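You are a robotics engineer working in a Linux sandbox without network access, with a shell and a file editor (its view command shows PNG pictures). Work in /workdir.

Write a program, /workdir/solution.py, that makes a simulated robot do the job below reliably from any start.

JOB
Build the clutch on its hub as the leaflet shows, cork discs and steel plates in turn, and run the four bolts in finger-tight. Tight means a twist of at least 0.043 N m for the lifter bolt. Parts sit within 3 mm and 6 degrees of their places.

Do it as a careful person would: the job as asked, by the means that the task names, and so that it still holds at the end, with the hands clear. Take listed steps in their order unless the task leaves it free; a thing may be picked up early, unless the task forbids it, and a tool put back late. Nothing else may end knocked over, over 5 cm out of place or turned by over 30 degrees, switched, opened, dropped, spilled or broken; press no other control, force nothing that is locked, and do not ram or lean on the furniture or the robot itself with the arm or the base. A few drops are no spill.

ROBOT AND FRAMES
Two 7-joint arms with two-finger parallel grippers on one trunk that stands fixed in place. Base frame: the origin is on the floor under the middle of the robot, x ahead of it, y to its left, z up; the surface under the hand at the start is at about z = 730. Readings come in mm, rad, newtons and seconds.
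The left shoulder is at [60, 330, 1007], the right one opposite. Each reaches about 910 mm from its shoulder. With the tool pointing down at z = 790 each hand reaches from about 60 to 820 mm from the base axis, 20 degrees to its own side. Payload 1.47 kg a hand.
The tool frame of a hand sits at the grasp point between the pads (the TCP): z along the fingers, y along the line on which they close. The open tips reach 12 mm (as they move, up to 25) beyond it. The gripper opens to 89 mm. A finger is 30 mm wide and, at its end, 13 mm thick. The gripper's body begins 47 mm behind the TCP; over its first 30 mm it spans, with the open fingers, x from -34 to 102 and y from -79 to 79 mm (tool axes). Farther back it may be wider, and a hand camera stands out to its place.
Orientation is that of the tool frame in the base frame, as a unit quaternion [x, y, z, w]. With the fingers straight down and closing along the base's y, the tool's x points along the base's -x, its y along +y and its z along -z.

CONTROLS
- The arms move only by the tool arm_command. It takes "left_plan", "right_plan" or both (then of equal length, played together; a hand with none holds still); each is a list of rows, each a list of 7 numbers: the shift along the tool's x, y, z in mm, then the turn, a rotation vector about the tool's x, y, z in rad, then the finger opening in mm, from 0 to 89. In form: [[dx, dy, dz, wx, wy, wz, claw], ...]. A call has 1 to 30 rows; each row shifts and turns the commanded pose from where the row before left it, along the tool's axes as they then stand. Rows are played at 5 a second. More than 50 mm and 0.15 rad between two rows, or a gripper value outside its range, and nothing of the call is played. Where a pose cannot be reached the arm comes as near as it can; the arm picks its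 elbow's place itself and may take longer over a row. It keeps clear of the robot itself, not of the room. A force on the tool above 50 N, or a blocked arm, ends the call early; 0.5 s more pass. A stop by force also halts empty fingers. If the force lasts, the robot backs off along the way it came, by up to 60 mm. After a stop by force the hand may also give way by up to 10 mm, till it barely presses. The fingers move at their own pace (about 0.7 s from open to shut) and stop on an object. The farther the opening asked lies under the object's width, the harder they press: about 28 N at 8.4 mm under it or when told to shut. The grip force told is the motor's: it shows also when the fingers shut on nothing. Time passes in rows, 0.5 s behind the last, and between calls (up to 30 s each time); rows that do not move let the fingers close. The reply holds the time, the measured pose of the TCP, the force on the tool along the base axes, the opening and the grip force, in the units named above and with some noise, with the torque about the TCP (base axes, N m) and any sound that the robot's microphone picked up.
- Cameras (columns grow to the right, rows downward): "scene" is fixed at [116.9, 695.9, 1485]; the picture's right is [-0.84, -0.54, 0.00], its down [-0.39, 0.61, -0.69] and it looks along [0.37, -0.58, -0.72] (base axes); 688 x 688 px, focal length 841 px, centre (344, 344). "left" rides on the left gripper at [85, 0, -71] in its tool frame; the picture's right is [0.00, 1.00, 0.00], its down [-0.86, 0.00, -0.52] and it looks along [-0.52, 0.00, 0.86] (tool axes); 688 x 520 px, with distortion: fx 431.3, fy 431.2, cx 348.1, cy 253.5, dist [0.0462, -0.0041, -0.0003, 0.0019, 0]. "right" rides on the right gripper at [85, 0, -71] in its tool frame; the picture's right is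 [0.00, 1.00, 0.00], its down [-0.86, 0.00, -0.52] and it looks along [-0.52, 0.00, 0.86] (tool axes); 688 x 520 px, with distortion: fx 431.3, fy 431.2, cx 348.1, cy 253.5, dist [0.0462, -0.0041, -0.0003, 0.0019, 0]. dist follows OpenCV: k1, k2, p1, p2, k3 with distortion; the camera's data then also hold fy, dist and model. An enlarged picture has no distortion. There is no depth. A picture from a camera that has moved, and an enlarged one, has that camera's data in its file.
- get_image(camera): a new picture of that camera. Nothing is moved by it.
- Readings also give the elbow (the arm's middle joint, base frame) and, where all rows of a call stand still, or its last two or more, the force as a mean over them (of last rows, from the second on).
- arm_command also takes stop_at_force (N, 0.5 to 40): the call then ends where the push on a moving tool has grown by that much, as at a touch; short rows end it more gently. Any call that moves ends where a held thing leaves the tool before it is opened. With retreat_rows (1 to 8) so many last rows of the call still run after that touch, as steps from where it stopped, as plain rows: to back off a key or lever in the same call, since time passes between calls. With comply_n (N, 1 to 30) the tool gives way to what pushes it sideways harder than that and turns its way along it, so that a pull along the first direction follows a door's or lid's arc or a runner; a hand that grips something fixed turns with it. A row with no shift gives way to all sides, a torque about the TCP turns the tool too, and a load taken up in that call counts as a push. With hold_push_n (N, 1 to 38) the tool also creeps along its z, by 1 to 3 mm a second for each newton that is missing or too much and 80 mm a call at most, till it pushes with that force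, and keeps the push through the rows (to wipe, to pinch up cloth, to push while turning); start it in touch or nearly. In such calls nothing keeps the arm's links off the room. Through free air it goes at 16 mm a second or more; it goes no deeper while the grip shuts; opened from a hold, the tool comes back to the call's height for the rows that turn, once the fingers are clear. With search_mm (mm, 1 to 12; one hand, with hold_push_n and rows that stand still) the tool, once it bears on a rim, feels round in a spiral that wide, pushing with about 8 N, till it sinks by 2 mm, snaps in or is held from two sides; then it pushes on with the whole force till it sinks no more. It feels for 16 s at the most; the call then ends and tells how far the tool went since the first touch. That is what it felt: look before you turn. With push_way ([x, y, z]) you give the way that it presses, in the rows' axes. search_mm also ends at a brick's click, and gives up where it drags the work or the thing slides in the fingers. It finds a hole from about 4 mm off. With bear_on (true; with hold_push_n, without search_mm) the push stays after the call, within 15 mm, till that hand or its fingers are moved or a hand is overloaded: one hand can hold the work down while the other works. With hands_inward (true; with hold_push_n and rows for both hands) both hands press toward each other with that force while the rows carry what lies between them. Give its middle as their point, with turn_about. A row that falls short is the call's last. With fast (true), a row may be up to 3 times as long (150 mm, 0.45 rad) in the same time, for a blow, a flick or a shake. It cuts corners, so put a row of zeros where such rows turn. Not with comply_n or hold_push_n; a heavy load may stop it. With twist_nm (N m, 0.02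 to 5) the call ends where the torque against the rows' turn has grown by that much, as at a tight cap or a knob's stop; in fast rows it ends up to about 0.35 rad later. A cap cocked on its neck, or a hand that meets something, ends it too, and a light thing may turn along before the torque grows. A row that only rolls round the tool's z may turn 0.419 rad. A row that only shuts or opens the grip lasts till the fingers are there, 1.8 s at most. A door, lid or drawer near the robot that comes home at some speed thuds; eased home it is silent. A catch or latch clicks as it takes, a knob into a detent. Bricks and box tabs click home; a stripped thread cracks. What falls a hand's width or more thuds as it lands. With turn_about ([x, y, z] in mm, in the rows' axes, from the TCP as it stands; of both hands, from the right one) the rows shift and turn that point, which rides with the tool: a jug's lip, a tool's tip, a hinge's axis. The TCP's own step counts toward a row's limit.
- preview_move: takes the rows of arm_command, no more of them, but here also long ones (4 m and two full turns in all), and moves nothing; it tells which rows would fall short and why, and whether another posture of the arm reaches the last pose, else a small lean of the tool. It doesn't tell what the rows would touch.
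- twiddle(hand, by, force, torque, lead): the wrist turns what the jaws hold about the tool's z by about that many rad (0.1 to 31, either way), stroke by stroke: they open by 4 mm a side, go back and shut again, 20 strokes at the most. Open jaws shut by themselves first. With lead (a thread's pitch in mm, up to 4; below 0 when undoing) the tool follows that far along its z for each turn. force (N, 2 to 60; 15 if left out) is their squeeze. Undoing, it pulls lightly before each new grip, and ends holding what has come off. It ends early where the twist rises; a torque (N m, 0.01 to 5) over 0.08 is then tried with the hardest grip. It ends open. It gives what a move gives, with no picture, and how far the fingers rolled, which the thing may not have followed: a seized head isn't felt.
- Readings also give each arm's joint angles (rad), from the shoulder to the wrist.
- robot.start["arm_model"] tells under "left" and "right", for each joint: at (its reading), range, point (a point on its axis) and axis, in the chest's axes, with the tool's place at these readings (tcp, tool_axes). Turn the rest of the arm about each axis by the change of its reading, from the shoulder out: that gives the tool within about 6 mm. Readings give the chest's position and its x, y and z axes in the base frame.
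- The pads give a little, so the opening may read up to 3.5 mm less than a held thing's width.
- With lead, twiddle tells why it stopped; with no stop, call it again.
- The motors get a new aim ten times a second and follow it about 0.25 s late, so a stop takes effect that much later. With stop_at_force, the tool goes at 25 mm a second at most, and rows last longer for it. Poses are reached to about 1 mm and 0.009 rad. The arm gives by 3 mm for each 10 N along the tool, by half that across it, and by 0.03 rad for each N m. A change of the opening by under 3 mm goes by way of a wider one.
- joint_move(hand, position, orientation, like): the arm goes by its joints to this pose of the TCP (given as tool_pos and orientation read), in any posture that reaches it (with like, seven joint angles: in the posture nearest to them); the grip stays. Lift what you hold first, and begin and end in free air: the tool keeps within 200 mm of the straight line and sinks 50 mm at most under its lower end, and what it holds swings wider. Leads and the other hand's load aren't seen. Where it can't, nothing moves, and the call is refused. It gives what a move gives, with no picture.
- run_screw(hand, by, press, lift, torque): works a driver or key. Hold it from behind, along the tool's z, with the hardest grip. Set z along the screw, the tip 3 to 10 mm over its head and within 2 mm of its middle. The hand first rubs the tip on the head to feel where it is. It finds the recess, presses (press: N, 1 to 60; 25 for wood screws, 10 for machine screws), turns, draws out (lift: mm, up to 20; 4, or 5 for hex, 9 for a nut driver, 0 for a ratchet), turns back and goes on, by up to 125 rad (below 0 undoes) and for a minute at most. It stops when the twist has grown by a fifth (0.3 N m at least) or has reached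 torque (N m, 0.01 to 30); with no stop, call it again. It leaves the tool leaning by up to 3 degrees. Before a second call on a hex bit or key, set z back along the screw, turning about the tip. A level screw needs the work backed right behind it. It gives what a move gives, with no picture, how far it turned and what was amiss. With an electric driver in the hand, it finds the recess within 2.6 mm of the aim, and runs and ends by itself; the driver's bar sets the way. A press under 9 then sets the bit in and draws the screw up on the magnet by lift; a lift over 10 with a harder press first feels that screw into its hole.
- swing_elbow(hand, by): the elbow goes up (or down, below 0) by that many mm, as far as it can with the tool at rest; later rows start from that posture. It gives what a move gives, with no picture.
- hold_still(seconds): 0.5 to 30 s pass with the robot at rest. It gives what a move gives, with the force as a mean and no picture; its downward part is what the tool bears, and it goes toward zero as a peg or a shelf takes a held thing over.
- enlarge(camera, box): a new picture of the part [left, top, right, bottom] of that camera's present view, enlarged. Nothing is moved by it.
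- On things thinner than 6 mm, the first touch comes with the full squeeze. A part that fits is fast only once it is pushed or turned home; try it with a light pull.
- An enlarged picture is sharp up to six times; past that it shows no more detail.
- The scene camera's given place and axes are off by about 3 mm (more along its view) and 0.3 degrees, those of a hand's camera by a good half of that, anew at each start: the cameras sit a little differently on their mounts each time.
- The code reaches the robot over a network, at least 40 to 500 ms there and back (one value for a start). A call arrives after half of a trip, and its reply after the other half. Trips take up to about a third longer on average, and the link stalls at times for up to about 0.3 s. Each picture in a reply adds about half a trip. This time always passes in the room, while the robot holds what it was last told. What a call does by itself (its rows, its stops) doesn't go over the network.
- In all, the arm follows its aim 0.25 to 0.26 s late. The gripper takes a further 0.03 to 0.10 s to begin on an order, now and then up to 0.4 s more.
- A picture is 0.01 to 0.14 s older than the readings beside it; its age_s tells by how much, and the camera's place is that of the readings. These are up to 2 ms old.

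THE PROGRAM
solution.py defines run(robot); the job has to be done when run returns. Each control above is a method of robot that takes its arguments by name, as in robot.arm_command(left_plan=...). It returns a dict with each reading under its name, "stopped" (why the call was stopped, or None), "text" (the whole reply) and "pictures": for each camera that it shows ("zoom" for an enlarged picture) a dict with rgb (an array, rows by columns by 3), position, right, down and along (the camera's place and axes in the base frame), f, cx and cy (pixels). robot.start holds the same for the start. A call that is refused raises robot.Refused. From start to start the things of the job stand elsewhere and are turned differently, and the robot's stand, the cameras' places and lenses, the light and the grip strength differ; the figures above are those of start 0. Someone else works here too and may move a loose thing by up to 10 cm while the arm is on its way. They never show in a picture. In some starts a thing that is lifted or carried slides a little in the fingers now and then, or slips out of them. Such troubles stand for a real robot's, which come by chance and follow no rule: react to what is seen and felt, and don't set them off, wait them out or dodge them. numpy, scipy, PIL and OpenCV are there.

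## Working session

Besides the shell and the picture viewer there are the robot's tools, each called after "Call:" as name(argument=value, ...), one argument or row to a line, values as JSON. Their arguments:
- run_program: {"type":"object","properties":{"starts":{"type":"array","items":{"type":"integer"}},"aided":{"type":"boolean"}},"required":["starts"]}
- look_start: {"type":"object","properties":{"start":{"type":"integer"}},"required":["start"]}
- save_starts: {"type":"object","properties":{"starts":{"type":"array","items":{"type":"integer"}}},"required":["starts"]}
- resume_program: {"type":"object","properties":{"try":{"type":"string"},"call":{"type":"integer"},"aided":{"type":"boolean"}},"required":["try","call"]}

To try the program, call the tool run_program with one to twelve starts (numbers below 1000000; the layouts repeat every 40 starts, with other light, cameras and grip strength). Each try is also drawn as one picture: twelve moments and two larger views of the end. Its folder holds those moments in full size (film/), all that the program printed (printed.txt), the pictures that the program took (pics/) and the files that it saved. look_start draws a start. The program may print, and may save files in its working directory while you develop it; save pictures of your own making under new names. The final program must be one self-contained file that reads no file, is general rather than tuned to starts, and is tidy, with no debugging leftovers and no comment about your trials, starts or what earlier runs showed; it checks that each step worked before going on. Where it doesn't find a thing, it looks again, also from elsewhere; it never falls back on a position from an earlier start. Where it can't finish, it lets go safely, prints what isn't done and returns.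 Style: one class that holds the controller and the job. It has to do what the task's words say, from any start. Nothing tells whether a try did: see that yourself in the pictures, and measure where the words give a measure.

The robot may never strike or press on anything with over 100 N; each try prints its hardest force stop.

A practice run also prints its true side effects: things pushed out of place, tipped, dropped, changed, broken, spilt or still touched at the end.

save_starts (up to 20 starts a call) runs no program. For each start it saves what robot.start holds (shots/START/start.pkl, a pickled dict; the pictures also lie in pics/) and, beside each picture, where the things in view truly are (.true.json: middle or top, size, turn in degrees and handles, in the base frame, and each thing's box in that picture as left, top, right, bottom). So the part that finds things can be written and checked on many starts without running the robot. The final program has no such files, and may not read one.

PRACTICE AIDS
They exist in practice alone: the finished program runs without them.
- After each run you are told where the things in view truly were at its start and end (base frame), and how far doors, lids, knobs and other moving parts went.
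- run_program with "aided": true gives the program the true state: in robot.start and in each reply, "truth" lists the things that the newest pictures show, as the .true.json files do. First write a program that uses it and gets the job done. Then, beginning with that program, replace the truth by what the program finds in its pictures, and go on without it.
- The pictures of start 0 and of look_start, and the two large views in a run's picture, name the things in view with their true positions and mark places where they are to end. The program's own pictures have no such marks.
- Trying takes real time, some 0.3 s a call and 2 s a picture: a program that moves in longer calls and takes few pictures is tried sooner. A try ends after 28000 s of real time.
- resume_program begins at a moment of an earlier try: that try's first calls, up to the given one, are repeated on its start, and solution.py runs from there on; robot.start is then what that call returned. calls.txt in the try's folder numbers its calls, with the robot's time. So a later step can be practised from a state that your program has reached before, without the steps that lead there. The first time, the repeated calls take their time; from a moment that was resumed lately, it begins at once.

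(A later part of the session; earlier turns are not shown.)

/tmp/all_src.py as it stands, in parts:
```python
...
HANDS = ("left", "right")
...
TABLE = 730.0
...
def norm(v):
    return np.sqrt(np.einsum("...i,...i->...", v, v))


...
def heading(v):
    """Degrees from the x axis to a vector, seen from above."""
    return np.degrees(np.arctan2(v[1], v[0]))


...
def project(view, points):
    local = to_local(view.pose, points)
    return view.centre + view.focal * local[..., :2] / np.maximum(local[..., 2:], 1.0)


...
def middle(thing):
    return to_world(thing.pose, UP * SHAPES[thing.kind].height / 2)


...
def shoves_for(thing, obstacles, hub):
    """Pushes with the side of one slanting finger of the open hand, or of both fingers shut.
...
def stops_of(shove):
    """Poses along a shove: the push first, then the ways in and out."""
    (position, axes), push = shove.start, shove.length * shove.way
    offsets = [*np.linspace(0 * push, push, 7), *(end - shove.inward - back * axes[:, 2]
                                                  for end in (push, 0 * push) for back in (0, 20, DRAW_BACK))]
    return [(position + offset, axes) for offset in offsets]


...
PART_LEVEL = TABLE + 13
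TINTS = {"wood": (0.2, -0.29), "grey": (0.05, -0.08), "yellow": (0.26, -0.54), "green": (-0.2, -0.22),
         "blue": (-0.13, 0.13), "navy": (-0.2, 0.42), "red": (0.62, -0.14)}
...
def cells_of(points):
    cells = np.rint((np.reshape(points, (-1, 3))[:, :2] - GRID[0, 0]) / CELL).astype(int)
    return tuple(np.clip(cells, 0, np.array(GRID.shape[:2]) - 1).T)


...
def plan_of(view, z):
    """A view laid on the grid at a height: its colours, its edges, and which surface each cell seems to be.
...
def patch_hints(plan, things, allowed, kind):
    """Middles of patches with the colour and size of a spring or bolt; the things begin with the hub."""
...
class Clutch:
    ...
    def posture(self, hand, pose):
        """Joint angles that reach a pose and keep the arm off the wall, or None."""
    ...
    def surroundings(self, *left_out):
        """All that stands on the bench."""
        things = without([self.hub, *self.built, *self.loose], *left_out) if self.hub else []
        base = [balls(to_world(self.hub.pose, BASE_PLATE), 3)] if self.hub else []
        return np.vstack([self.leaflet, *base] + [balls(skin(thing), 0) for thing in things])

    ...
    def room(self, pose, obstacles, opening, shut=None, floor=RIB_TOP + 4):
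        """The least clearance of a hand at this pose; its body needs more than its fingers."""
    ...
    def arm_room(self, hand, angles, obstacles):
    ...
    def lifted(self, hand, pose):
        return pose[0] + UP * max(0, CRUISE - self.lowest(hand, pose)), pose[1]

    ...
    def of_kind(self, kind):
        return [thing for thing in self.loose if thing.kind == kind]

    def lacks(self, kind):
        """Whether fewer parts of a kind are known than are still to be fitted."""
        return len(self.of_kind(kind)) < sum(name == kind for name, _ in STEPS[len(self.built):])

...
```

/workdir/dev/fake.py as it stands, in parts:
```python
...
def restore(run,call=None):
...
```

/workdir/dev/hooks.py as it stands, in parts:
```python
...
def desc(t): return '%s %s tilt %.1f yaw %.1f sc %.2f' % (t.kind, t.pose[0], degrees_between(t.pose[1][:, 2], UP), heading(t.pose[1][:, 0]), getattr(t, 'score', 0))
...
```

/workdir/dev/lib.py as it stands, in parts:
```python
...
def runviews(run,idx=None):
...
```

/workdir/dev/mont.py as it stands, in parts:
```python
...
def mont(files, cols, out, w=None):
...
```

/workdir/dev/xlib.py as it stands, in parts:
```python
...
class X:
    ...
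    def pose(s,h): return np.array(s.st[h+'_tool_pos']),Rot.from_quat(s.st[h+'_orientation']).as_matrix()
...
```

View /workdir/view/a.png

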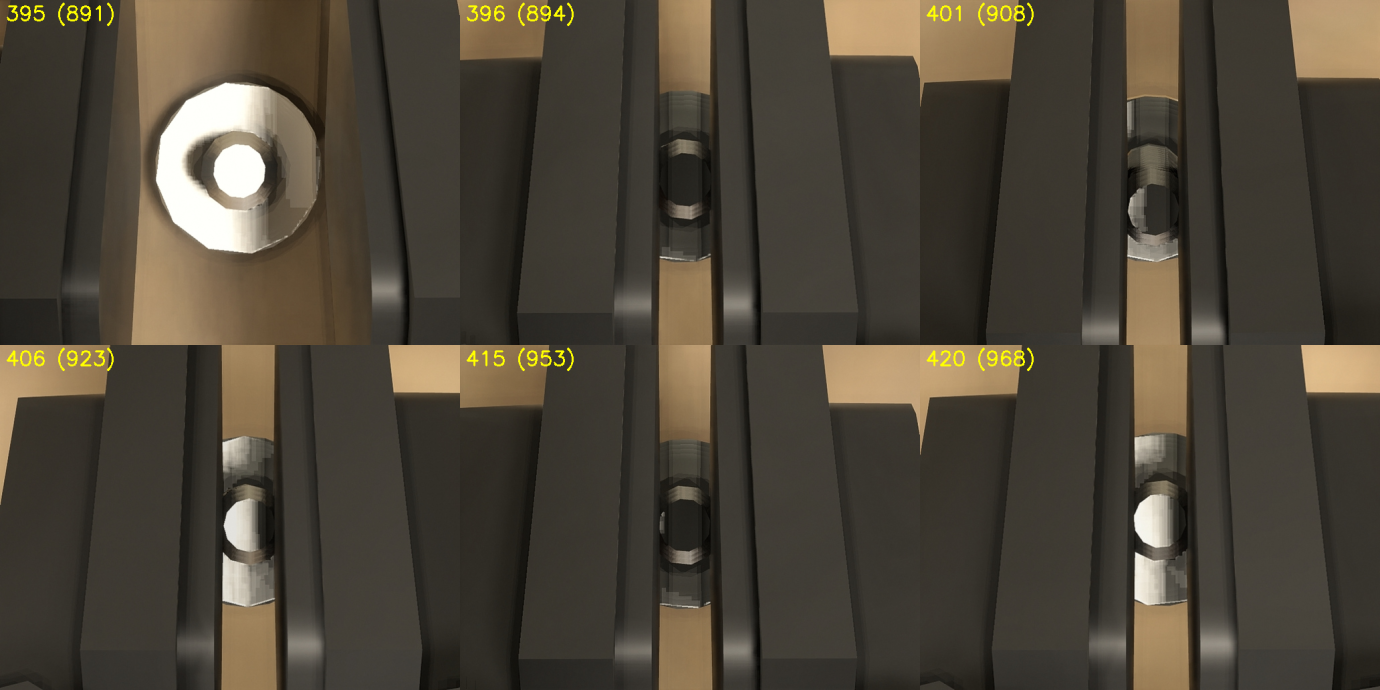

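```bash
cd /workdir/dev; sed -n '/1122\/471\] PARKED/,/1131\//p' ../runs/065_start65/log.txt | cut -c1-200; timeout 250 python3 -u - <<'EOF'
from fake import *
from collections import Counter
c=restore('065_start73',540)
print(np.degrees(c.arms['right'].limits).round(), c.arms['right'].points, c.bench_edge)
th=c.of_kind('spring')[0]; print(desc(th), c.hub.pose[0])
fixed=c.surroundings(*c.loose); near=fixed[norm(fixed[:,:3]-middle(th))<260]
ok=[]
for s in shoves_for(th,near,c.hub):
    st=stops_of(s)
    if all(c.room(p,near,s.opening,floor=TABLE+5)>=0 for p in st): ok.append(s)
print(len(ok))
for s in ok:
    z=s.start[1][:,2]
    out=[]
    for h in HANDS:
        row=[]
        for p in (*stops_of(s)[::3], c.lifted(h,stops_of(s)[-1])):
            a=c.posture(h,p); row.append('ik' if a is None else 'el%.1f'%a[3] if a[3]>2.9 else 'w5' if abs(a[5])<.2 else 'w6' if abs(a[6])>2.6 else 'room%.0f'%c.arm_room(h,a,fixed) if c.arm_room(h,a,fixed)<0 else 'ok')
        out.append(row)
    print('way %.0f ahead %.0f slope %.0f bite %d len %d'%(heading(s.way),heading(z),np.degrees(np.arcsin(-z[2])),s.bite,s.length),'camx',np.sign(s.start[1][:,0]@s.way),out)
EOF
```

```text
[1122/471] PARKED bolt [570.74  73.35 737.17] tilt 72.0 yaw -165.5 sc 0.00 z [-0.15  0.09 -0.98] True
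[1124/471] travel right 0 [ 550. -420. 1250.] [-14. -24.  -0. 114.  13.  47. -19.]
[1125/471] travel left 0 [535.25 124.54 887.3 ] [ 20.   6.  -0. 130.  29.  30. -63.]
[1126/471] inspect left [562.37  78.24 740.32] 250.0 (90, 75, 62)
[1127/472] peaks [[492, 140, 28]]
[1128/473]   hint cork [492. 140.] proof 0.08 steel [490.17 145.12 733.36] tilt 7.7 yaw -0.0 sc 0.16
[1128/473] peaks []
[1128/473] travel left 0 [802.21  38.13 885.4 ] [ 21.  63.   0.  42.   4.  54. -11.]
[1129/473] inspect left [848.84  11.59 738.42] 250.0 (90, 75, 62)
[1131/475]   again bolt [842.21   2.08 735.76] tilt 70.2 yaw 30.1 sc 0.73 moved [-0.6  -2.06  0.8 ]
[[-175.  175.]
 [-116.  118.]
 [-175.  175.]
 [  -3.  181.]
 [-175.  175.]
 [ -95.  178.]
 [-175.  175.]] [[  60.  -330.     0. ]
 [  60.  -330.     0. ]
 [ -39.4 -473.6  235.2]
 [   3.  -458.7  262.3]
 [ 310.3 -307.9  340.8]
 [ 310.3 -307.9  340.8]
 [ 376.  -269.8  243.8]] -590.0
spring [ 301.18 -150.56  739.35] tilt 0.4 yaw 149.9 sc 0.83 [ 329.99 -124.95  738.  ]
180
way 120 ahead 30 slope 23 bite 10 len 70 camx -1.0 [['room-82', 'room-76', 'room-60', 'room-93', 'room-137', 'room-138'], ['ik', 'ik', 'ik', 'ik', 'ik', 'ik']]
way 120 ahead 30 slope 27 bite 8 len 70 camx -1.0 [['room-70', 'room-64', 'room-50', 'room-86', 'room-123', 'room-125'], ['ik', 'ik', 'ik', 'ik', 'ik', 'ik']]
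way 120 ahead 30 slope 23 bite 8 len 70 camx -1.0 [['room-84', 'room-78', 'room-62', 'room-94', 'room-139', 'room-140'], ['ik', 'ik', 'ik', 'ik', 'ik', 'ik']]
way 120 ahead 30 slope 27 bite 6 len 70 camx -1.0 [['room-72', 'room-66', 'room-51', 'room-87', 'room-125', 'room-127'], ['ik', 'ik', 'ik', 'ik', 'ik', 'ik']]
way 120 ahead 30 slope 23 bite 6 len 70 camx -1.0 [['room-86', 'room-80', 'room-63', 'room-94', 'room-141', 'room-142'], ['ik', 'ik', 'ik', 'ik', 'ik', 'ik']]
way 120 ahead 30 slope 32 bite 4 len 70 camx -1.0 [['room-56', 'room-50', 'room-36', 'room-75', 'room-107', 'room-110'], ['ik', 'ik', 'ik', 'ik', 'ik', 'ik']]
way 120 ahead 30 slope 23 bite 10 len 70 camx 1.0 [['room-82', 'room-76', 'room-60', 'room-93', 'room-137', 'room-138'], ['ik', 'ik', 'ik', 'ik', 'ik', 'ik']]
way 120 ahead 30 slope 27 bite 8 len 70 camx 1.0 [['room-70', 'room-64', 'room-50', 'room-86', 'room-123', 'room-125'], ['ik', 'ik', 'ik', 'ik', 'ik', 'ik']]
way 120 ahead 30 slope 23 bite 8 len 70 camx 1.0 [['room-84', 'room-78', 'room-62', 'room-94', 'room-139', 'room-140'], ['ik', 'ik', 'ik', 'ik', 'ik', 'ik']]
way 120 ahead 30 slope 27 bite 6 len 70 camx 1.0 [['room-72', 'room-66', 'room-51', 'room-87', 'room-125', 'room-127'], ['ik', 'ik', 'ik', 'ik', 'ik', 'ik']]
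way 120 ahead 30 slope 23 bite 6 len 70 camx 1.0 [['room-86', 'room-80', 'room-63', 'room-94', 'room-141', 'room-142'], ['ik', 'ik', 'ik', 'ik', 'ik', 'ik']]
way 120 ahead 30 slope 32 bite 4 len 70 camx 1.0 [['room-56', 'room-50', 'room-36', 'room-75', 'room-107', 'room-110'], ['ik', 'ik', 'ik', 'ik', 'ik', 'ik']]
way 130 ahead 40 slope 23 bite 10 len 58 camx -1.0 [['room-76', 'room-86', 'room-88', 'room-141', 'room-114', 'room-119'], ['ik', 'ik', 'ik', 'ik', 'ik', 'ik']]
way 130 ahead 40 slope 27 bite 8 len 58 camx -1.0 [['room-66', 'room-74', 'room-76', 'room-128', 'room-108', 'room-113'], ['ik', 'ik', 'ik', 'ik', 'ik', 'ik']]
way 130 ahead 40 slope 23 bite 8 len 58 camx -1.0 [['room-78', 'room-88', 'room-90', 'room-143', 'room-115', 'room-120'], ['ik', 'ik', 'ik', 'ik', 'ik', 'ik']]
way 130 ahead 40 slope 32 bite 6 len 58 camx -1.0 [['room-51', 'room-58', 'room-59', 'room-110', 'room-96', 'room-101'], ['ik', 'ik', 'ik', 'ik', 'ik', 'ik']]
way 130 ahead 40 slope 27 bite 6 len 58 camx -1.0 [['room-68', 'room-76', 'room-78', 'room-130', 'room-109', 'room-114'], ['ik', 'ik', 'ik', 'ik', 'ik', 'ik']]
way 130 ahead 40 slope 23 bite 6 len 58 camx -1.0 [['room-80', 'room-90', 'room-92', 'room-145', 'room-116', 'room-121'], ['ik', 'ik', 'ik', 'ik', 'ik', 'ik']]
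way 130 ahead 40 slope 32 bite 4 len 58 camx -1.0 [['room-53', 'room-60', 'room-61', 'room-112', 'room-97', 'room-102'], ['ik', 'ik', 'ik', 'ik', 'ik', 'ik']]
way 130 ahead 40 slope 27 bite 4 len 58 camx -1.0 [['room-69', 'room-78', 'room-80', 'room-132', 'room-110', 'room-115'], ['ik', 'ik', 'ik', 'ik', 'ik', 'ik']]
way 130 ahead 40 slope 23 bite 4 len 58 camx -1.0 [['room-81', 'room-92', 'room-94', 'room-147', 'room-116', 'room-121'], ['ik', 'ik', 'ik', 'ik', 'ik', 'ik']]
way 130 ahead 40 slope 38 bite 2 len 58 camx -1.0 [['room-33', 'room-39', 'room-39', 'room-87', 'room-78', 'room-83'], ['el3.0', 'ik', 'ik', 'ik', 'ik', 'ik']]
way 130 ahead 40 slope 32 bite 2 len 58 camx -1.0 [['room-55', 'room-62', 'room-63', 'room-114', 'room-99', 'room-104'], ['ik', 'ik', 'ik', 'ik', 'ik', 'ik']]
way 130 ahead 40 slope 27 bite 2 len 58 camx -1.0 [['room-71', 'room-80', 'room-82', 'room-134', 'room-111', 'room-116'], ['ik', 'ik', 'ik', 'ik', 'ik', 'ik']]
way 130 ahead 40 slope 23 bite 10 len 58 camx 1.0 [['room-76', 'room-86', 'room-88', 'room-141', 'room-114', 'room-119'], ['ik', 'ik', 'ik', 'ik', 'ik', 'ik']]
way 130 ahead 40 slope 27 bite 8 len 58 camx 1.0 [['room-66', 'room-74', 'room-76', 'room-128', 'room-108', 'room-113'], ['ik', 'ik', 'ik', 'ik', 'ik', 'ik']]
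way 130 ahead 40 slope 23 bite 8 len 58 camx 1.0 [['room-78', 'room-88', 'room-90', 'room-143', 'room-115', 'room-120'], ['ik', 'ik', 'ik', 'ik', 'ik', 'ik']]
way 130 ahead 40 slope 32 bite 6 len 58 camx 1.0 [['room-51', 'room-58', 'room-59', 'room-110', 'room-96', 'room-101'], ['ik', 'ik', 'ik', 'ik', 'ik', 'ik']]
way 130 ahead 40 slope 27 bite 6 len 58 camx 1.0 [['room-68', 'room-76', 'room-78', 'room-130', 'room-109', 'room-114'], ['ik', 'ik', 'ik', 'ik', 'ik', 'ik']]
way 130 ahead 40 slope 23 bite 6 len 58 camx 1.0 [['room-80', 'room-90', 'room-92', 'room-145', 'room-116', 'room-121'], ['ik', 'ik', 'ik', 'ik', 'ik', 'ik']]
way 130 ahead 40 slope 32 bite 4 len 58 camx 1.0 [['room-53', 'room-60', 'room-61', 'room-112', 'room-97', 'room-102'], ['ik', 'ik', 'ik', 'ik', 'ik', 'ik']]
way 130 ahead 40 slope 27 bite 4 len 58 camx 1.0 [['room-69', 'room-78', 'room-80', 'room-132', 'room-110', 'room-115'], ['ik', 'ik', 'ik', 'ik', 'ik', 'ik']]
way 130 ahead 40 slope 23 bite 4 len 58 camx 1.0 [['room-81', 'room-92', 'room-94', 'room-147', 'room-116', 'room-121'], ['ik', 'ik', 'ik', 'ik', 'ik', 'ik']]
way 130 ahead 40 slope 38 bite 2 len 58 camx 1.0 [['room-33', 'room-39', 'room-39', 'room-87', 'room-78', 'room-83'], ['el3.0', 'ik', 'ik', 'ik', 'ik', 'ik']]
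way 130 ahead 40 slope 32 bite 2 len 58 camx 1.0 [['room-55', 'room-62', 'room-63', 'room-114', 'room-99', 'room-104'], ['ik', 'ik', 'ik', 'ik', 'ik', 'ik']]
way 130 ahead 40 slope 27 bite 2 len 58 camx 1.0 [['room-71', 'room-80', 'room-82', 'room-134', 'room-111', 'room-116'], ['ik', 'ik', 'ik', 'ik', 'ik', 'ik']]
way 140 ahead 50 slope 23 bite 10 len 58 camx -1.0 [['room-55', 'room-75', 'room-91', 'room-124', 'ik', 'ik'], ['ik', 'ik', 'ik', 'ik', 'ik', 'ik']]
way 140 ahead 50 slope 27 bite 8 len 58 camx -1.0 [['room-48', 'room-66', 'room-80', 'room-120', 'room-75', 'room-79'], ['ik', 'ik', 'ik', 'ik', 'ik', 'ik']]
way 140 ahead 50 slope 23 bite 8 len 58 camx -1.0 [['room-57', 'room-76', 'room-93', 'room-124', 'ik', 'ik'], ['ik', 'ik', 'ik', 'ik', 'ik', 'ik']]
way 140 ahead 50 slope 32 bite 6 len 58 camx -1.0 [['room-36', 'room-53', 'room-65', 'room-109', 'room-67', 'room-73'], ['el3.0', 'ik', 'ik', 'ik', 'ik', 'ik']]
way 140 ahead 50 slope 27 bite 6 len 58 camx -1.0 [['room-49', 'room-67', 'room-82', 'room-121', 'ik', 'room-80'], ['ik', 'ik', 'ik', 'ik', 'ik', 'ik']]
way 140 ahead 50 slope 23 bite 6 len 58 camx -1.0 [['room-58', 'room-77', 'room-94', 'room-124', 'ik', 'ik'], ['ik', 'ik', 'ik', 'ik', 'ik', 'ik']]
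way 140 ahead 50 slope 32 bite 4 len 58 camx -1.0 [['room-38', 'room-54', 'room-67', 'room-110', 'room-68', 'room-73'], ['el3.1', 'ik', 'ik', 'ik', 'ik', 'ik']]
way 140 ahead 50 slope 27 bite 4 len 58 camx -1.0 [['room-50', 'room-69', 'room-84', 'room-122', 'ik', 'ik'], ['ik', 'ik', 'ik', 'ik', 'ik', 'ik']]
way 140 ahead 50 slope 23 bite 4 len 58 camx -1.0 [['room-59', 'room-79', 'room-96', 'room-124', 'ik', 'ik'], ['ik', 'ik', 'ik', 'ik', 'ik', 'ik']]
way 140 ahead 50 slope 38 bite 2 len 58 camx -1.0 [['room-22', 'room-36', 'room-46', 'room-91', 'room-56', 'room-61'], ['el3.0', 'el3.0', 'ik', 'ik', 'ik', 'ik']]
way 140 ahead 50 slope 32 bite 2 len 58 camx -1.0 [['room-39', 'room-56', 'room-69', 'room-112', 'room-69', 'room-74'], ['el3.1', 'ik', 'ik', 'ik', 'ik', 'ik']]
way 140 ahead 50 slope 27 bite 2 len 58 camx -1.0 [['room-52', 'room-70', 'room-86', 'room-122', 'ik', 'ik'], ['ik', 'ik', 'ik', 'ik', 'ik', 'ik']]
way 140 ahead 50 slope 23 bite 2 len 58 camx -1.0 [['room-60', 'room-80', 'room-98', 'room-124', 'ik', 'ik'], ['ik', 'ik', 'ik', 'ik', 'ik', 'ik']]
way 140 ahead 50 slope 23 bite 10 len 58 camx 1.0 [['room-55', 'room-75', 'room-91', 'room-124', 'ik', 'ik'], ['ik', 'ik', 'ik', 'ik', 'ik', 'ik']]
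way 140 ahead 50 slope 27 bite 8 len 58 camx 1.0 [['room-48', 'room-66', 'room-80', 'room-120', 'room-75', 'room-79'], ['ik', 'ik', 'ik', 'ik', 'ik', 'ik']]
way 140 ahead 50 slope 23 bite 8 len 58 camx 1.0 [['room-56', 'room-76', 'room-93', 'room-124', 'ik', 'ik'], ['ik', 'ik', 'ik', 'ik', 'ik', 'ik']]
way 140 ahead 50 slope 32 bite 6 len 58 camx 1.0 [['room-36', 'room-53', 'room-65', 'room-109', 'room-67', 'room-72'], ['el3.0', 'ik', 'ik', 'ik', 'ik', 'ik']]
way 140 ahead 50 slope 27 bite 6 len 58 camx 1.0 [['room-49', 'room-67', 'room-82', 'room-121', 'ik', 'room-80'], ['ik', 'ik', 'ik', 'ik', 'ik', 'ik']]
way 140 ahead 50 slope 23 bite 6 len 58 camx 1.0 [['room-58', 'room-77', 'room-94', 'room-124', 'ik', 'ik'], ['ik', 'ik', 'ik', 'ik', 'ik', 'ik']]
way 140 ahead 50 slope 32 bite 4 len 58 camx 1.0 [['room-38', 'room-54', 'room-67', 'room-110', 'room-68', 'room-73'], ['el3.1', 'ik', 'ik', 'ik', 'ik', 'ik']]
way 140 ahead 50 slope 27 bite 4 len 58 camx 1.0 [['room-50', 'room-69', 'room-84', 'room-122', 'ik', 'ik'], ['ik', 'ik', 'ik', 'ik', 'ik', 'ik']]
way 140 ahead 50 slope 23 bite 4 len 58 camx 1.0 [['room-59', 'room-79', 'room-96', 'room-124', 'ik', 'ik'], ['ik', 'ik', 'ik', 'ik', 'ik', 'ik']]
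way 140 ahead 50 slope 38 bite 2 len 58 camx 1.0 [['room-22', 'room-36', 'room-46', 'room-91', 'room-56', 'room-61'], ['el3.0', 'el3.0', 'ik', 'ik', 'ik', 'ik']]
way 140 ahead 50 slope 32 bite 2 len 58 camx 1.0 [['room-39', 'room-56', 'room-69', 'room-112', 'room-69', 'room-74'], ['el3.1', 'ik', 'ik', 'ik', 'ik', 'ik']]
way 140 ahead 50 slope 27 bite 2 len 58 camx 1.0 [['room-51', 'room-70', 'room-86', 'room-122', 'ik', 'ik'], ['ik', 'ik', 'ik', 'ik', 'ik', 'ik']]
way 140 ahead 50 slope 23 bite 2 len 58 camx 1.0 [['room-60', 'room-80', 'room-98', 'room-124', 'ik', 'ik'], ['ik', 'ik', 'ik', 'ik', 'ik', 'ik']]
way 150 ahead 60 slope 23 bite 10 len 54 camx -1.0 [['ik', 'room-48', 'room-69', 'ik', 'ik', 'ik'], ['el3.0', 'ik', 'ik', 'ik', 'ik', 'ik']]
way 150 ahead 60 slope 23 bite 8 len 54 camx -1.0 [['ik', 'room-49', 'room-70', 'ik', 'ik', 'ik'], ['el3.0', 'ik', 'ik', 'ik', 'ik', 'ik']]
way 150 ahead 60 slope 27 bite 6 len 54 camx -1.0 [['room-23', 'room-43', 'room-64', 'ik', 'ik', 'ik'], ['el3.0', 'ik', 'ik', 'ik', 'ik', 'ik']]
way 150 ahead 60 slope 23 bite 6 len 54 camx -1.0 [['ik', 'room-50', 'room-71', 'ik', 'ik', 'ik'], ['el3.0', 'ik', 'ik', 'ik', 'ik', 'ik']]
way 150 ahead 60 slope 32 bite 4 len 54 camx -1.0 [['room-15', 'room-35', 'room-54', 'room-77', 'ik', 'ik'], ['el3.0', 'el3.1', 'ik', 'ik', 'ik', 'ik']]
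way 150 ahead 60 slope 27 bite 4 len 54 camx -1.0 [['room-24', 'room-44', 'room-65', 'ik', 'ik', 'ik'], ['el3.0', 'ik', 'ik', 'ik', 'ik', 'ik']]
way 150 ahead 60 slope 23 bite 4 len 54 camx -1.0 [['ik', 'room-51', 'room-72', 'ik', 'ik', 'ik'], ['el3.0', 'ik', 'ik', 'ik', 'ik', 'ik']]
way 150 ahead 60 slope 38 bite 2 len 54 camx -1.0 [['room-3', 'room-21', 'room-39', 'room-69', 'room-27', 'ik'], ['el3.0', 'el3.0', 'el3.1', 'ik', 'ik', 'ik']]
way 150 ahead 60 slope 32 bite 2 len 54 camx -1.0 [['room-16', 'room-36', 'room-55', 'room-78', 'ik', 'ik'], ['el3.0', 'ik', 'ik', 'ik', 'ik', 'ik']]
way 150 ahead 60 slope 27 bite 2 len 54 camx -1.0 [['room-25', 'room-45', 'room-66', 'ik', 'ik', 'ik'], ['el3.0', 'ik', 'ik', 'ik', 'ik', 'ik']]
way 150 ahead 60 slope 23 bite 2 len 54 camx -1.0 [['ik', 'room-52', 'room-73', 'ik', 'ik', 'ik'], ['el3.0', 'ik', 'ik', 'ik', 'ik', 'ik']]
way 150 ahead 60 slope 23 bite 10 len 54 camx 1.0 [['ik', 'room-48', 'room-69', 'ik', 'ik', 'ik'], ['el3.0', 'ik', 'ik', 'ik', 'ik', 'ik']]
way 150 ahead 60 slope 23 bite 8 len 54 camx 1.0 [['ik', 'room-49', 'room-70', 'ik', 'ik', 'ik'], ['el3.0', 'ik', 'ik', 'ik', 'ik', 'ik']]
way 150 ahead 60 slope 27 bite 6 len 54 camx 1.0 [['room-23', 'room-43', 'room-64', 'ik', 'ik', 'ik'], ['el3.0', 'ik', 'ik', 'ik', 'ik', 'ik']]
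way 150 ahead 60 slope 23 bite 6 len 54 camx 1.0 [['ik', 'room-50', 'room-71', 'ik', 'ik', 'ik'], ['el3.0', 'ik', 'ik', 'ik', 'ik', 'ik']]
way 150 ahead 60 slope 32 bite 4 len 54 camx 1.0 [['room-15', 'room-34', 'room-54', 'room-77', 'ik', 'ik'], ['el3.0', 'el3.1', 'ik', 'ik', 'ik', 'ik']]
way 150 ahead 60 slope 27 bite 4 len 54 camx 1.0 [['room-24', 'room-44', 'room-65', 'ik', 'ik', 'ik'], ['el3.0', 'ik', 'ik', 'ik', 'ik', 'ik']]
way 150 ahead 60 slope 23 bite 4 len 54 camx 1.0 [['ik', 'room-51', 'room-72', 'ik', 'ik', 'ik'], ['el3.0', 'ik', 'ik', 'ik', 'ik', 'ik']]
way 150 ahead 60 slope 38 bite 2 len 54 camx 1.0 [['room-2', 'room-21', 'room-39', 'room-69', 'room-27', 'ik'], ['el3.0', 'el3.0', 'el3.1', 'ik', 'ik', 'ik']]
way 150 ahead 60 slope 32 bite 2 len 54 camx 1.0 [['room-16', 'room-36', 'room-55', 'room-78', 'ik', 'ik'], ['el3.0', 'ik', 'ik', 'ik', 'ik', 'ik']]
way 150 ahead 60 slope 27 bite 2 len 54 camx 1.0 [['room-25', 'room-45', 'room-66', 'ik', 'ik', 'ik'], ['el3.0', 'ik', 'ik', 'ik', 'ik', 'ik']]
way 150 ahead 60 slope 23 bite 2 len 54 camx 1.0 [['ik', 'room-52', 'room-73', 'ik', 'ik', 'ik'], ['el3.0', 'ik', 'ik', 'ik', 'ik', 'ik']]
way 160 ahead 70 slope 23 bite 6 len 42 camx -1.0 [['ik', 'ik', 'ik', 'ik', 'ik', 'ik'], ['el2.9', 'el3.0', 'el3.0', 'ik', 'el3.0', 'ik']]
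way 160 ahead 70 slope 27 bite 4 len 42 camx -1.0 [['ik', 'ik', 'room-27', 'ik', 'ik', 'ik'], ['el2.9', 'el3.0', 'el3.1', 'ik', 'el3.0', 'ik']]
way 160 ahead 70 slope 23 bite 4 len 42 camx -1.0 [['ik', 'ik', 'ik', 'ik', 'ik', 'ik'], ['el2.9', 'el3.0', 'el3.0', 'ik', 'el3.0', 'ik']]
way 160 ahead 70 slope 27 bite 2 len 42 camx -1.0 [['ik', 'ik', 'room-28', 'ik', 'ik', 'ik'], ['el2.9', 'el3.0', 'el3.1', 'ik', 'el3.0', 'ik']]
way 160 ahead 70 slope 23 bite 2 len 42 camx -1.0 [['ik', 'ik', 'ik', 'ik', 'ik', 'ik'], ['el2.9', 'el3.0', 'el3.1', 'ik', 'el3.0', 'ik']]
way 160 ahead 70 slope 23 bite 6 len 42 camx 1.0 [['ik', 'ik', 'ik', 'ik', 'ik', 'ik'], ['el2.9', 'el3.0', 'el3.0', 'ik', 'el3.0', 'ik']]
way 160 ahead 70 slope 27 bite 4 len 42 camx 1.0 [['ik', 'ik', 'room-27', 'ik', 'ik', 'ik'], ['el2.9', 'el3.0', 'el3.1', 'ik', 'el3.0', 'ik']]
way 160 ahead 70 slope 23 bite 4 len 42 camx 1.0 [['ik', 'ik', 'ik', 'ik', 'ik', 'ik'], ['el2.9', 'el3.0', 'el3.0', 'ik', 'el3.0', 'ik']]
way 160 ahead 70 slope 27 bite 2 len 42 camx 1.0 [['ik', 'ik', 'room-28', 'ik', 'ik', 'ik'], ['el2.9', 'el3.0', 'el3.1', 'ik', 'el3.0', 'ik']]
way 160 ahead 70 slope 23 bite 2 len 42 camx 1.0 [['ik', 'ik', 'ik', 'ik', 'ik', 'ik'], ['el2.9', 'el3.0', 'el3.1', 'ik', 'el3.0', 'ik']]
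way -60 ahead 30 slope 23 bite 10 len 54 camx -1.0 [['room-67', 'room-78', 'room-82', 'room-136', 'room-104', 'room-98'], ['ik', 'ik', 'ik', 'ik', 'ik', 'ik']]
way -60 ahead 30 slope 27 bite 8 len 54 camx -1.0 [['room-56', 'room-66', 'room-70', 'room-123', 'room-96', 'room-92'], ['ik', 'ik', 'ik', 'ik', 'ik', 'ik']]
way -60 ahead 30 slope 23 bite 8 len 54 camx -1.0 [['room-69', 'room-80', 'room-84', 'room-138', 'room-104', 'room-99'], ['ik', 'ik', 'ik', 'ik', 'ik', 'ik']]
way -60 ahead 30 slope 27 bite 6 len 54 camx -1.0 [['room-58', 'room-68', 'room-72', 'room-125', 'room-97', 'room-93'], ['ik', 'ik', 'ik', 'ik', 'ik', 'ik']]
way -60 ahead 30 slope 23 bite 6 len 54 camx -1.0 [['room-70', 'room-81', 'room-86', 'room-140', 'room-105', 'room-100'], ['ik', 'ik', 'ik', 'ik', 'ik', 'ik']]
way -60 ahead 30 slope 32 bite 4 len 54 camx -1.0 [['room-42', 'room-51', 'room-56', 'room-107', 'room-84', 'room-81'], ['ik', 'ik', 'ik', 'ik', 'ik', 'ik']]
way -60 ahead 30 slope 23 bite 10 len 54 camx 1.0 [['room-67', 'room-78', 'room-82', 'room-136', 'room-104', 'room-98'], ['ik', 'ik', 'ik', 'ik', 'ik', 'ik']]
way -60 ahead 30 slope 27 bite 8 len 54 camx 1.0 [['room-56', 'room-66', 'room-70', 'room-123', 'room-96', 'room-92'], ['ik', 'ik', 'ik', 'ik', 'ik', 'ik']]
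way -60 ahead 30 slope 23 bite 8 len 54 camx 1.0 [['room-69', 'room-79', 'room-84', 'room-138', 'room-104', 'room-99'], ['ik', 'ik', 'ik', 'ik', 'ik', 'ik']]
way -60 ahead 30 slope 27 bite 6 len 54 camx 1.0 [['room-58', 'room-68', 'room-72', 'room-125', 'room-97', 'room-93'], ['ik', 'ik', 'ik', 'ik', 'ik', 'ik']]
way -60 ahead 30 slope 23 bite 6 len 54 camx 1.0 [['room-70', 'room-81', 'room-86', 'room-140', 'room-105', 'room-100'], ['ik', 'ik', 'ik', 'ik', 'ik', 'ik']]
way -60 ahead 30 slope 32 bite 4 len 54 camx 1.0 [['room-42', 'room-51', 'room-56', 'room-107', 'room-83', 'room-81'], ['ik', 'ik', 'ik', 'ik', 'ik', 'ik']]
way -50 ahead 40 slope 23 bite 10 len 62 camx -1.0 [['room-88', 'room-85', 'room-74', 'room-110', 'room-142', 'room-141'], ['ik', 'ik', 'ik', 'ik', 'ik', 'ik']]
way -50 ahead 40 slope 27 bite 8 len 62 camx -1.0 [['room-76', 'room-74', 'room-64', 'room-104', 'room-128', 'room-129'], ['ik', 'ik', 'ik', 'ik', 'ik', 'ik']]
way -50 ahead 40 slope 23 bite 8 len 62 camx -1.0 [['room-90', 'room-87', 'room-75', 'room-111', 'room-144', 'room-142'], ['ik', 'ik', 'ik', 'ik', 'ik', 'ik']]
way -50 ahead 40 slope 32 bite 6 len 62 camx -1.0 [['room-59', 'room-58', 'room-50', 'room-93', 'room-110', 'room-111'], ['ik', 'ik', 'ik', 'ik', 'ik', 'ik']]
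way -50 ahead 40 slope 27 bite 6 len 62 camx -1.0 [['room-78', 'room-76', 'room-66', 'room-105', 'room-130', 'room-131'], ['ik', 'ik', 'ik', 'ik', 'ik', 'ik']]
way -50 ahead 40 slope 23 bite 6 len 62 camx -1.0 [['room-92', 'room-89', 'room-77', 'room-112', 'room-145', 'room-144'], ['ik', 'ik', 'ik', 'ik', 'ik', 'ik']]
way -50 ahead 40 slope 32 bite 4 len 62 camx -1.0 [['room-61', 'room-60', 'room-51', 'room-94', 'room-112', 'room-113'], ['ik', 'ik', 'ik', 'ik', 'ik', 'ik']]
way -50 ahead 40 slope 27 bite 4 len 62 camx -1.0 [['room-80', 'room-78', 'room-67', 'room-106', 'room-132', 'room-133'], ['ik', 'ik', 'ik', 'ik', 'ik', 'ik']]
way -50 ahead 40 slope 23 bite 4 len 62 camx -1.0 [['room-94', 'room-91', 'room-79', 'room-112', 'room-147', 'room-145'], ['ik', 'ik', 'ik', 'ik', 'ik', 'ik']]
way -50 ahead 40 slope 38 bite 2 len 62 camx -1.0 [['room-39', 'room-38', 'room-32', 'room-76', 'room-87', 'room-89'], ['ik', 'ik', 'el3.0', 'ik', 'ik', 'ik']]
way -50 ahead 40 slope 32 bite 2 len 62 camx -1.0 [['room-63', 'room-62', 'room-53', 'room-96', 'room-114', 'room-115'], ['ik', 'ik', 'ik', 'ik', 'ik', 'ik']]
way -50 ahead 40 slope 27 bite 2 len 62 camx -1.0 [['room-82', 'room-80', 'room-69', 'room-107', 'room-134', 'room-134'], ['ik', 'ik', 'ik', 'ik', 'ik', 'ik']]
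way -50 ahead 40 slope 23 bite 2 len 62 camx -1.0 [['room-96', 'room-93', 'room-80', 'room-113', 'room-149', 'room-146'], ['ik', 'ik', 'ik', 'ik', 'ik', 'ik']]
way -50 ahead 40 slope 23 bite 10 len 62 camx 1.0 [['room-88', 'room-85', 'room-74', 'room-110', 'room-142', 'room-141'], ['ik', 'ik', 'ik', 'ik', 'ik', 'ik']]
way -50 ahead 40 slope 27 bite 8 len 62 camx 1.0 [['room-76', 'room-74', 'room-64', 'room-104', 'room-128', 'room-129'], ['ik', 'ik', 'ik', 'ik', 'ik', 'ik']]
way -50 ahead 40 slope 23 bite 8 len 62 camx 1.0 [['room-90', 'room-87', 'room-76', 'room-111', 'room-144', 'room-142'], ['ik', 'ik', 'ik', 'ik', 'ik', 'ik']]
way -50 ahead 40 slope 32 bite 6 len 62 camx 1.0 [['room-59', 'room-58', 'room-50', 'room-93', 'room-110', 'room-111'], ['ik', 'ik', 'ik', 'ik', 'ik', 'ik']]
way -50 ahead 40 slope 27 bite 6 len 62 camx 1.0 [['room-78', 'room-76', 'room-66', 'room-105', 'room-130', 'room-131'], ['ik', 'ik', 'ik', 'ik', 'ik', 'ik']]
way -50 ahead 40 slope 23 bite 6 len 62 camx 1.0 [['room-92', 'room-89', 'room-77', 'room-112', 'room-145', 'room-144'], ['ik', 'ik', 'ik', 'ik', 'ik', 'ik']]
way -50 ahead 40 slope 32 bite 4 len 62 camx 1.0 [['room-61', 'room-60', 'room-51', 'room-94', 'room-112', 'room-113'], ['ik', 'ik', 'ik', 'ik', 'ik', 'ik']]
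way -50 ahead 40 slope 27 bite 4 len 62 camx 1.0 [['room-80', 'room-78', 'room-67', 'room-107', 'room-132', 'room-133'], ['ik', 'ik', 'ik', 'ik', 'ik', 'ik']]
way -50 ahead 40 slope 23 bite 4 len 62 camx 1.0 [['room-94', 'room-91', 'room-79', 'room-112', 'room-147', 'room-145'], ['ik', 'ik', 'ik', 'ik', 'ik', 'ik']]
way -50 ahead 40 slope 38 bite 2 len 62 camx 1.0 [['room-39', 'room-38', 'room-32', 'room-76', 'room-87', 'room-89'], ['ik', 'ik', 'el3.0', 'ik', 'ik', 'ik']]
way -50 ahead 40 slope 32 bite 2 len 62 camx 1.0 [['room-63', 'room-62', 'room-53', 'room-96', 'room-114', 'room-115'], ['ik', 'ik', 'ik', 'ik', 'ik', 'ik']]
way -50 ahead 40 slope 27 bite 2 len 62 camx 1.0 [['room-82', 'room-80', 'room-69', 'room-107', 'room-134', 'room-134'], ['ik', 'ik', 'ik', 'ik', 'ik', 'ik']]
way -50 ahead 40 slope 23 bite 2 len 62 camx 1.0 [['room-96', 'room-93', 'room-80', 'room-113', 'room-149', 'room-146'], ['ik', 'ik', 'ik', 'ik', 'ik', 'ik']]
way -40 ahead 50 slope 23 bite 10 len 62 camx -1.0 [['room-91', 'room-73', 'room-52', 'ik', 'room-123', 'room-128'], ['ik', 'ik', 'ik', 'ik', 'ik', 'ik']]
way -40 ahead 50 slope 27 bite 8 len 62 camx -1.0 [['room-80', 'room-64', 'room-44', 'ik', 'room-119', 'room-125'], ['ik', 'ik', 'ik', 'ik', 'ik', 'ik']]
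way -40 ahead 50 slope 23 bite 8 len 62 camx -1.0 [['room-92', 'room-74', 'room-53', 'ik', 'room-123', 'room-128'], ['ik', 'ik', 'ik', 'ik', 'ik', 'ik']]
way -40 ahead 50 slope 32 bite 6 len 62 camx -1.0 [['room-65', 'room-51', 'room-33', 'room-64', 'room-108', 'room-113'], ['ik', 'ik', 'el3.0', 'ik', 'ik', 'ik']]
way -40 ahead 50 slope 27 bite 6 len 62 camx -1.0 [['room-82', 'room-65', 'room-46', 'ik', 'room-120', 'room-125'], ['ik', 'ik', 'ik', 'ik', 'ik', 'ik']]
way -40 ahead 50 slope 23 bite 6 len 62 camx -1.0 [['room-94', 'room-75', 'room-54', 'ik', 'room-123', 'room-128'], ['ik', 'ik', 'ik', 'ik', 'ik', 'ik']]
way -40 ahead 50 slope 32 bite 4 len 62 camx -1.0 [['room-67', 'room-53', 'room-35', 'room-64', 'room-110', 'room-115'], ['ik', 'ik', 'el3.0', 'ik', 'ik', 'ik']]
way -40 ahead 50 slope 27 bite 4 len 62 camx -1.0 [['room-83', 'room-67', 'room-47', 'ik', 'room-121', 'room-126'], ['ik', 'ik', 'ik', 'ik', 'ik', 'ik']]
way -40 ahead 50 slope 23 bite 4 len 62 camx -1.0 [['room-95', 'room-77', 'room-55', 'ik', 'room-123', 'room-128'], ['ik', 'ik', 'ik', 'ik', 'ik', 'ik']]
way -40 ahead 50 slope 38 bite 2 len 62 camx -1.0 [['room-46', 'room-35', 'room-19', 'room-52', 'room-90', 'room-95'], ['ik', 'el3.0', 'el3.0', 'ik', 'ik', 'ik']]
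way -40 ahead 50 slope 32 bite 2 len 62 camx -1.0 [['room-68', 'room-54', 'room-36', 'room-65', 'room-111', 'room-116'], ['ik', 'ik', 'el3.0', 'ik', 'ik', 'ik']]
way -40 ahead 50 slope 27 bite 2 len 62 camx -1.0 [['room-85', 'room-68', 'room-48', 'ik', 'room-121', 'room-127'], ['ik', 'ik', 'ik', 'ik', 'ik', 'ik']]
way -40 ahead 50 slope 23 bite 2 len 62 camx -1.0 [['room-97', 'room-78', 'room-56', 'ik', 'room-123', 'room-128'], ['ik', 'ik', 'ik', 'ik', 'ik', 'ik']]
way -40 ahead 50 slope 23 bite 10 len 62 camx 1.0 [['room-91', 'room-73', 'room-52', 'ik', 'room-123', 'room-128'], ['ik', 'ik', 'ik', 'ik', 'ik', 'ik']]
way -40 ahead 50 slope 27 bite 8 len 62 camx 1.0 [['room-80', 'room-64', 'room-45', 'ik', 'room-119', 'room-125'], ['ik', 'ik', 'ik', 'ik', 'ik', 'ik']]
way -40 ahead 50 slope 23 bite 8 len 62 camx 1.0 [['room-92', 'room-74', 'room-53', 'ik', 'room-123', 'room-128'], ['ik', 'ik', 'ik', 'ik', 'ik', 'ik']]
way -40 ahead 50 slope 32 bite 6 len 62 camx 1.0 [['room-65', 'room-51', 'room-33', 'room-64', 'room-108', 'room-113'], ['ik', 'ik', 'el3.0', 'ik', 'ik', 'ik']]
way -40 ahead 50 slope 27 bite 6 len 62 camx 1.0 [['room-82', 'room-66', 'room-46', 'ik', 'room-120', 'room-126'], ['ik', 'ik', 'ik', 'ik', 'ik', 'ik']]
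way -40 ahead 50 slope 23 bite 6 len 62 camx 1.0 [['room-94', 'room-75', 'room-54', 'ik', 'room-123', 'room-128'], ['ik', 'ik', 'ik', 'ik', 'ik', 'ik']]
way -40 ahead 50 slope 32 bite 4 len 62 camx 1.0 [['room-67', 'room-53', 'room-35', 'room-65', 'room-110', 'room-115'], ['ik', 'ik', 'el3.0', 'ik', 'ik', 'ik']]
way -40 ahead 50 slope 27 bite 4 len 62 camx 1.0 [['room-84', 'room-67', 'room-47', 'ik', 'room-121', 'room-126'], ['ik', 'ik', 'ik', 'ik', 'ik', 'ik']]
way -40 ahead 50 slope 23 bite 4 len 62 camx 1.0 [['room-96', 'room-77', 'room-55', 'ik', 'room-123', 'room-128'], ['ik', 'ik', 'ik', 'ik', 'ik', 'ik']]
way -40 ahead 50 slope 38 bite 2 len 62 camx 1.0 [['room-46', 'room-35', 'room-19', 'room-52', 'room-90', 'room-95'], ['ik', 'el3.0', 'el3.0', 'ik', 'ik', 'ik']]
way -40 ahead 50 slope 32 bite 2 len 62 camx 1.0 [['room-68', 'room-54', 'room-36', 'room-65', 'room-111', 'room-116'], ['ik', 'ik', 'el3.0', 'ik', 'ik', 'ik']]
way -40 ahead 50 slope 27 bite 2 len 62 camx 1.0 [['room-85', 'room-68', 'room-48', 'ik', 'room-122', 'room-127'], ['ik', 'ik', 'ik', 'ik', 'ik', 'ik']]
way -40 ahead 50 slope 23 bite 2 len 62 camx 1.0 [['room-97', 'room-78', 'room-56', 'ik', 'room-123', 'room-128'], ['ik', 'ik', 'ik', 'ik', 'ik', 'ik']]
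way -30 ahead 60 slope 23 bite 10 len 74 camx -1.0 [['room-71', 'room-43', 'ik', 'ik', 'ik', 'ik'], ['ik', 'ik', 'el3.0', 'ik', 'ik', 'ik']]
way -30 ahead 60 slope 23 bite 8 len 74 camx -1.0 [['room-72', 'room-44', 'ik', 'ik', 'ik', 'ik'], ['ik', 'ik', 'el3.0', 'ik', 'ik', 'ik']]
way -30 ahead 60 slope 27 bite 6 len 74 camx -1.0 [['room-66', 'room-38', 'ik', 'ik', 'room-83', 'room-88'], ['ik', 'ik', 'el3.0', 'ik', 'ik', 'ik']]
way -30 ahead 60 slope 23 bite 6 len 74 camx -1.0 [['room-73', 'room-45', 'ik', 'ik', 'ik', 'ik'], ['ik', 'ik', 'el3.0', 'ik', 'ik', 'ik']]
way -30 ahead 60 slope 32 bite 4 len 74 camx -1.0 [['room-56', 'room-29', 'room-2', 'ik', 'room-80', 'room-85'], ['ik', 'el3.0', 'el3.0', 'ik', 'ik', 'ik']]
way -30 ahead 60 slope 27 bite 4 len 74 camx -1.0 [['room-67', 'room-39', 'ik', 'ik', 'ik', 'ik'], ['ik', 'ik', 'el3.0', 'ik', 'ik', 'ik']]
way -30 ahead 60 slope 23 bite 4 len 74 camx -1.0 [['room-74', 'room-45', 'ik', 'ik', 'ik', 'ik'], ['ik', 'ik', 'el3.0', 'ik', 'ik', 'ik']]
way -30 ahead 60 slope 38 bite 2 len 74 camx -1.0 [['room-40', 'room-16', 'ok', 'ik', 'room-71', 'room-75'], ['el3.1', 'el3.0', 'el2.9', 'ik', 'ik', 'ik']]
way -30 ahead 60 slope 32 bite 2 len 74 camx -1.0 [['room-57', 'room-30', 'room-3', 'ik', 'room-80', 'room-85'], ['ik', 'el3.0', 'el3.0', 'ik', 'ik', 'ik']]
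way -30 ahead 60 slope 27 bite 2 len 74 camx -1.0 [['room-68', 'room-40', 'ik', 'ik', 'ik', 'ik'], ['ik', 'ik', 'el3.0', 'ik', 'ik', 'ik']]
way -30 ahead 60 slope 23 bite 2 len 74 camx -1.0 [['room-75', 'room-46', 'ik', 'ik', 'ik', 'ik'], ['ik', 'ik', 'el3.0', 'ik', 'ik', 'ik']]
way -30 ahead 60 slope 23 bite 10 len 74 camx 1.0 [['room-71', 'room-43', 'ik', 'ik', 'ik', 'ik'], ['ik', 'ik', 'el3.0', 'ik', 'ik', 'ik']]
way -30 ahead 60 slope 23 bite 8 len 74 camx 1.0 [['room-72', 'room-44', 'ik', 'ik', 'ik', 'ik'], ['ik', 'ik', 'el3.0', 'ik', 'ik', 'ik']]
way -30 ahead 60 slope 27 bite 6 len 74 camx 1.0 [['room-66', 'room-38', 'ik', 'ik', 'room-83', 'room-88'], ['ik', 'ik', 'el3.0', 'ik', 'ik', 'ik']]
way -30 ahead 60 slope 23 bite 6 len 74 camx 1.0 [['room-73', 'room-45', 'ik', 'ik', 'ik', 'ik'], ['ik', 'ik', 'el3.0', 'ik', 'ik', 'ik']]
way -30 ahead 60 slope 32 bite 4 len 74 camx 1.0 [['room-56', 'room-29', 'room-2', 'ik', 'room-80', 'room-85'], ['ik', 'el3.0', 'el3.0', 'ik', 'ik', 'ik']]
way -30 ahead 60 slope 27 bite 4 len 74 camx 1.0 [['room-67', 'room-39', 'ik', 'ik', 'ik', 'ik'], ['ik', 'ik', 'el3.0', 'ik', 'ik', 'ik']]
way -30 ahead 60 slope 23 bite 4 len 74 camx 1.0 [['room-74', 'room-45', 'ik', 'ik', 'ik', 'ik'], ['ik', 'ik', 'el3.0', 'ik', 'ik', 'ik']]
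way -30 ahead 60 slope 38 bite 2 len 74 camx 1.0 [['room-40', 'room-16', 'ok', 'ik', 'room-71', 'room-76'], ['el3.1', 'el3.0', 'el2.9', 'ik', 'ik', 'ik']]
way -30 ahead 60 slope 32 bite 2 len 74 camx 1.0 [['room-57', 'room-30', 'room-3', 'ik', 'room-80', 'room-85'], ['ik', 'el3.0', 'el3.0', 'ik', 'ik', 'ik']]
way -30 ahead 60 slope 27 bite 2 len 74 camx 1.0 [['room-68', 'room-40', 'ik', 'ik', 'ik', 'ik'], ['ik', 'ik', 'el3.0', 'ik', 'ik', 'ik']]
way -30 ahead 60 slope 23 bite 2 len 74 camx 1.0 [['room-75', 'room-46', 'ik', 'ik', 'ik', 'ik'], ['ik', 'ik', 'el3.0', 'ik', 'ik', 'ik']]
```

```bash
cd /workdir/dev; timeout 250 python3 -u - <<'EOF'
from fake import *
c=restore('065_start65',1127)
v=runviews('065_start65',[472])[472]
plan=plan_of(v,PART_LEVEL); p=np.array([562.4,78.2,740])
cell=cells_of(p); i,j=cell[0][0],cell[1][0]
print(c.area[i,j], c.lacks('bolt'), len(c.built), len(c.of_kind('bolt')))
lab=np.argmax([getattr(plan,n) for n in TINTS],0)
print(lab[i-8:i+9,j-8:j+9]); print(np.median(plan.light[plan.shown]), plan.light[i-8:i+9,j-8:j+9].max())
print(patch_hints(plan,[c.hub]+c.built+c.loose,c.area,'bolt'))
u=project(v,p).astype(int); im=v.rgb[u[1]-60:u[1]+60,u[0]-80:u[0]+80,::-1]
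mont([v.rgb[...,::-1].copy(),cv2.resize(im,(688,516),interpolation=cv2.INTER_CUBIC)],2,'/workdir/view/a.png',600)
EOF
```

```text
True True 15 1
[[4 4 4 4 4 4 4 4 4 4 4 4 4 4 4 4 4]
 [4 4 4 4 4 4 4 4 4 4 4 4 4 4 4 4 4]
 [4 4 4 4 4 4 4 4 4 4 4 4 4 4 4 4 4]
 [4 4 4 4 4 4 4 4 4 4 4 4 4 4 4 4 4]
 [4 4 4 4 1 1 1 1 1 4 4 4 4 4 4 4 4]
 [4 4 4 4 1 1 1 1 1 1 4 4 4 4 4 4 4]
 [4 4 4 4 1 1 1 1 1 4 4 4 4 4 4 4 4]
 [4 4 4 4 1 1 1 1 1 1 4 4 4 4 4 4 4]
 [4 4 4 4 4 1 1 1 1 4 4 4 4 4 4 4 4]
 [4 4 4 4 4 1 1 1 4 4 4 4 4 4 4 4 4]
 [4 4 4 4 1 1 1 1 4 4 4 4 4 4 4 4 4]
 [4 4 4 4 1 1 1 1 4 4 4 4 4 4 4 4 4]
 [4 4 4 4 4 1 1 4 4 4 4 4 4 4 4 4 4]
 [4 4 4 4 4 4 4 4 4 4 4 1 4 4 4 4 4]
 [4 4 4 4 4 4 4 4 4 4 4 4 4 4 4 4 4]
 [4 4 4 4 4 4 4 4 4 4 4 4 4 4 4 4 4]
 [4 4 4 4 4 4 4 4 4 4 4 4 4 4 4 4 4]]
5.0470114 5.324496
[]
```

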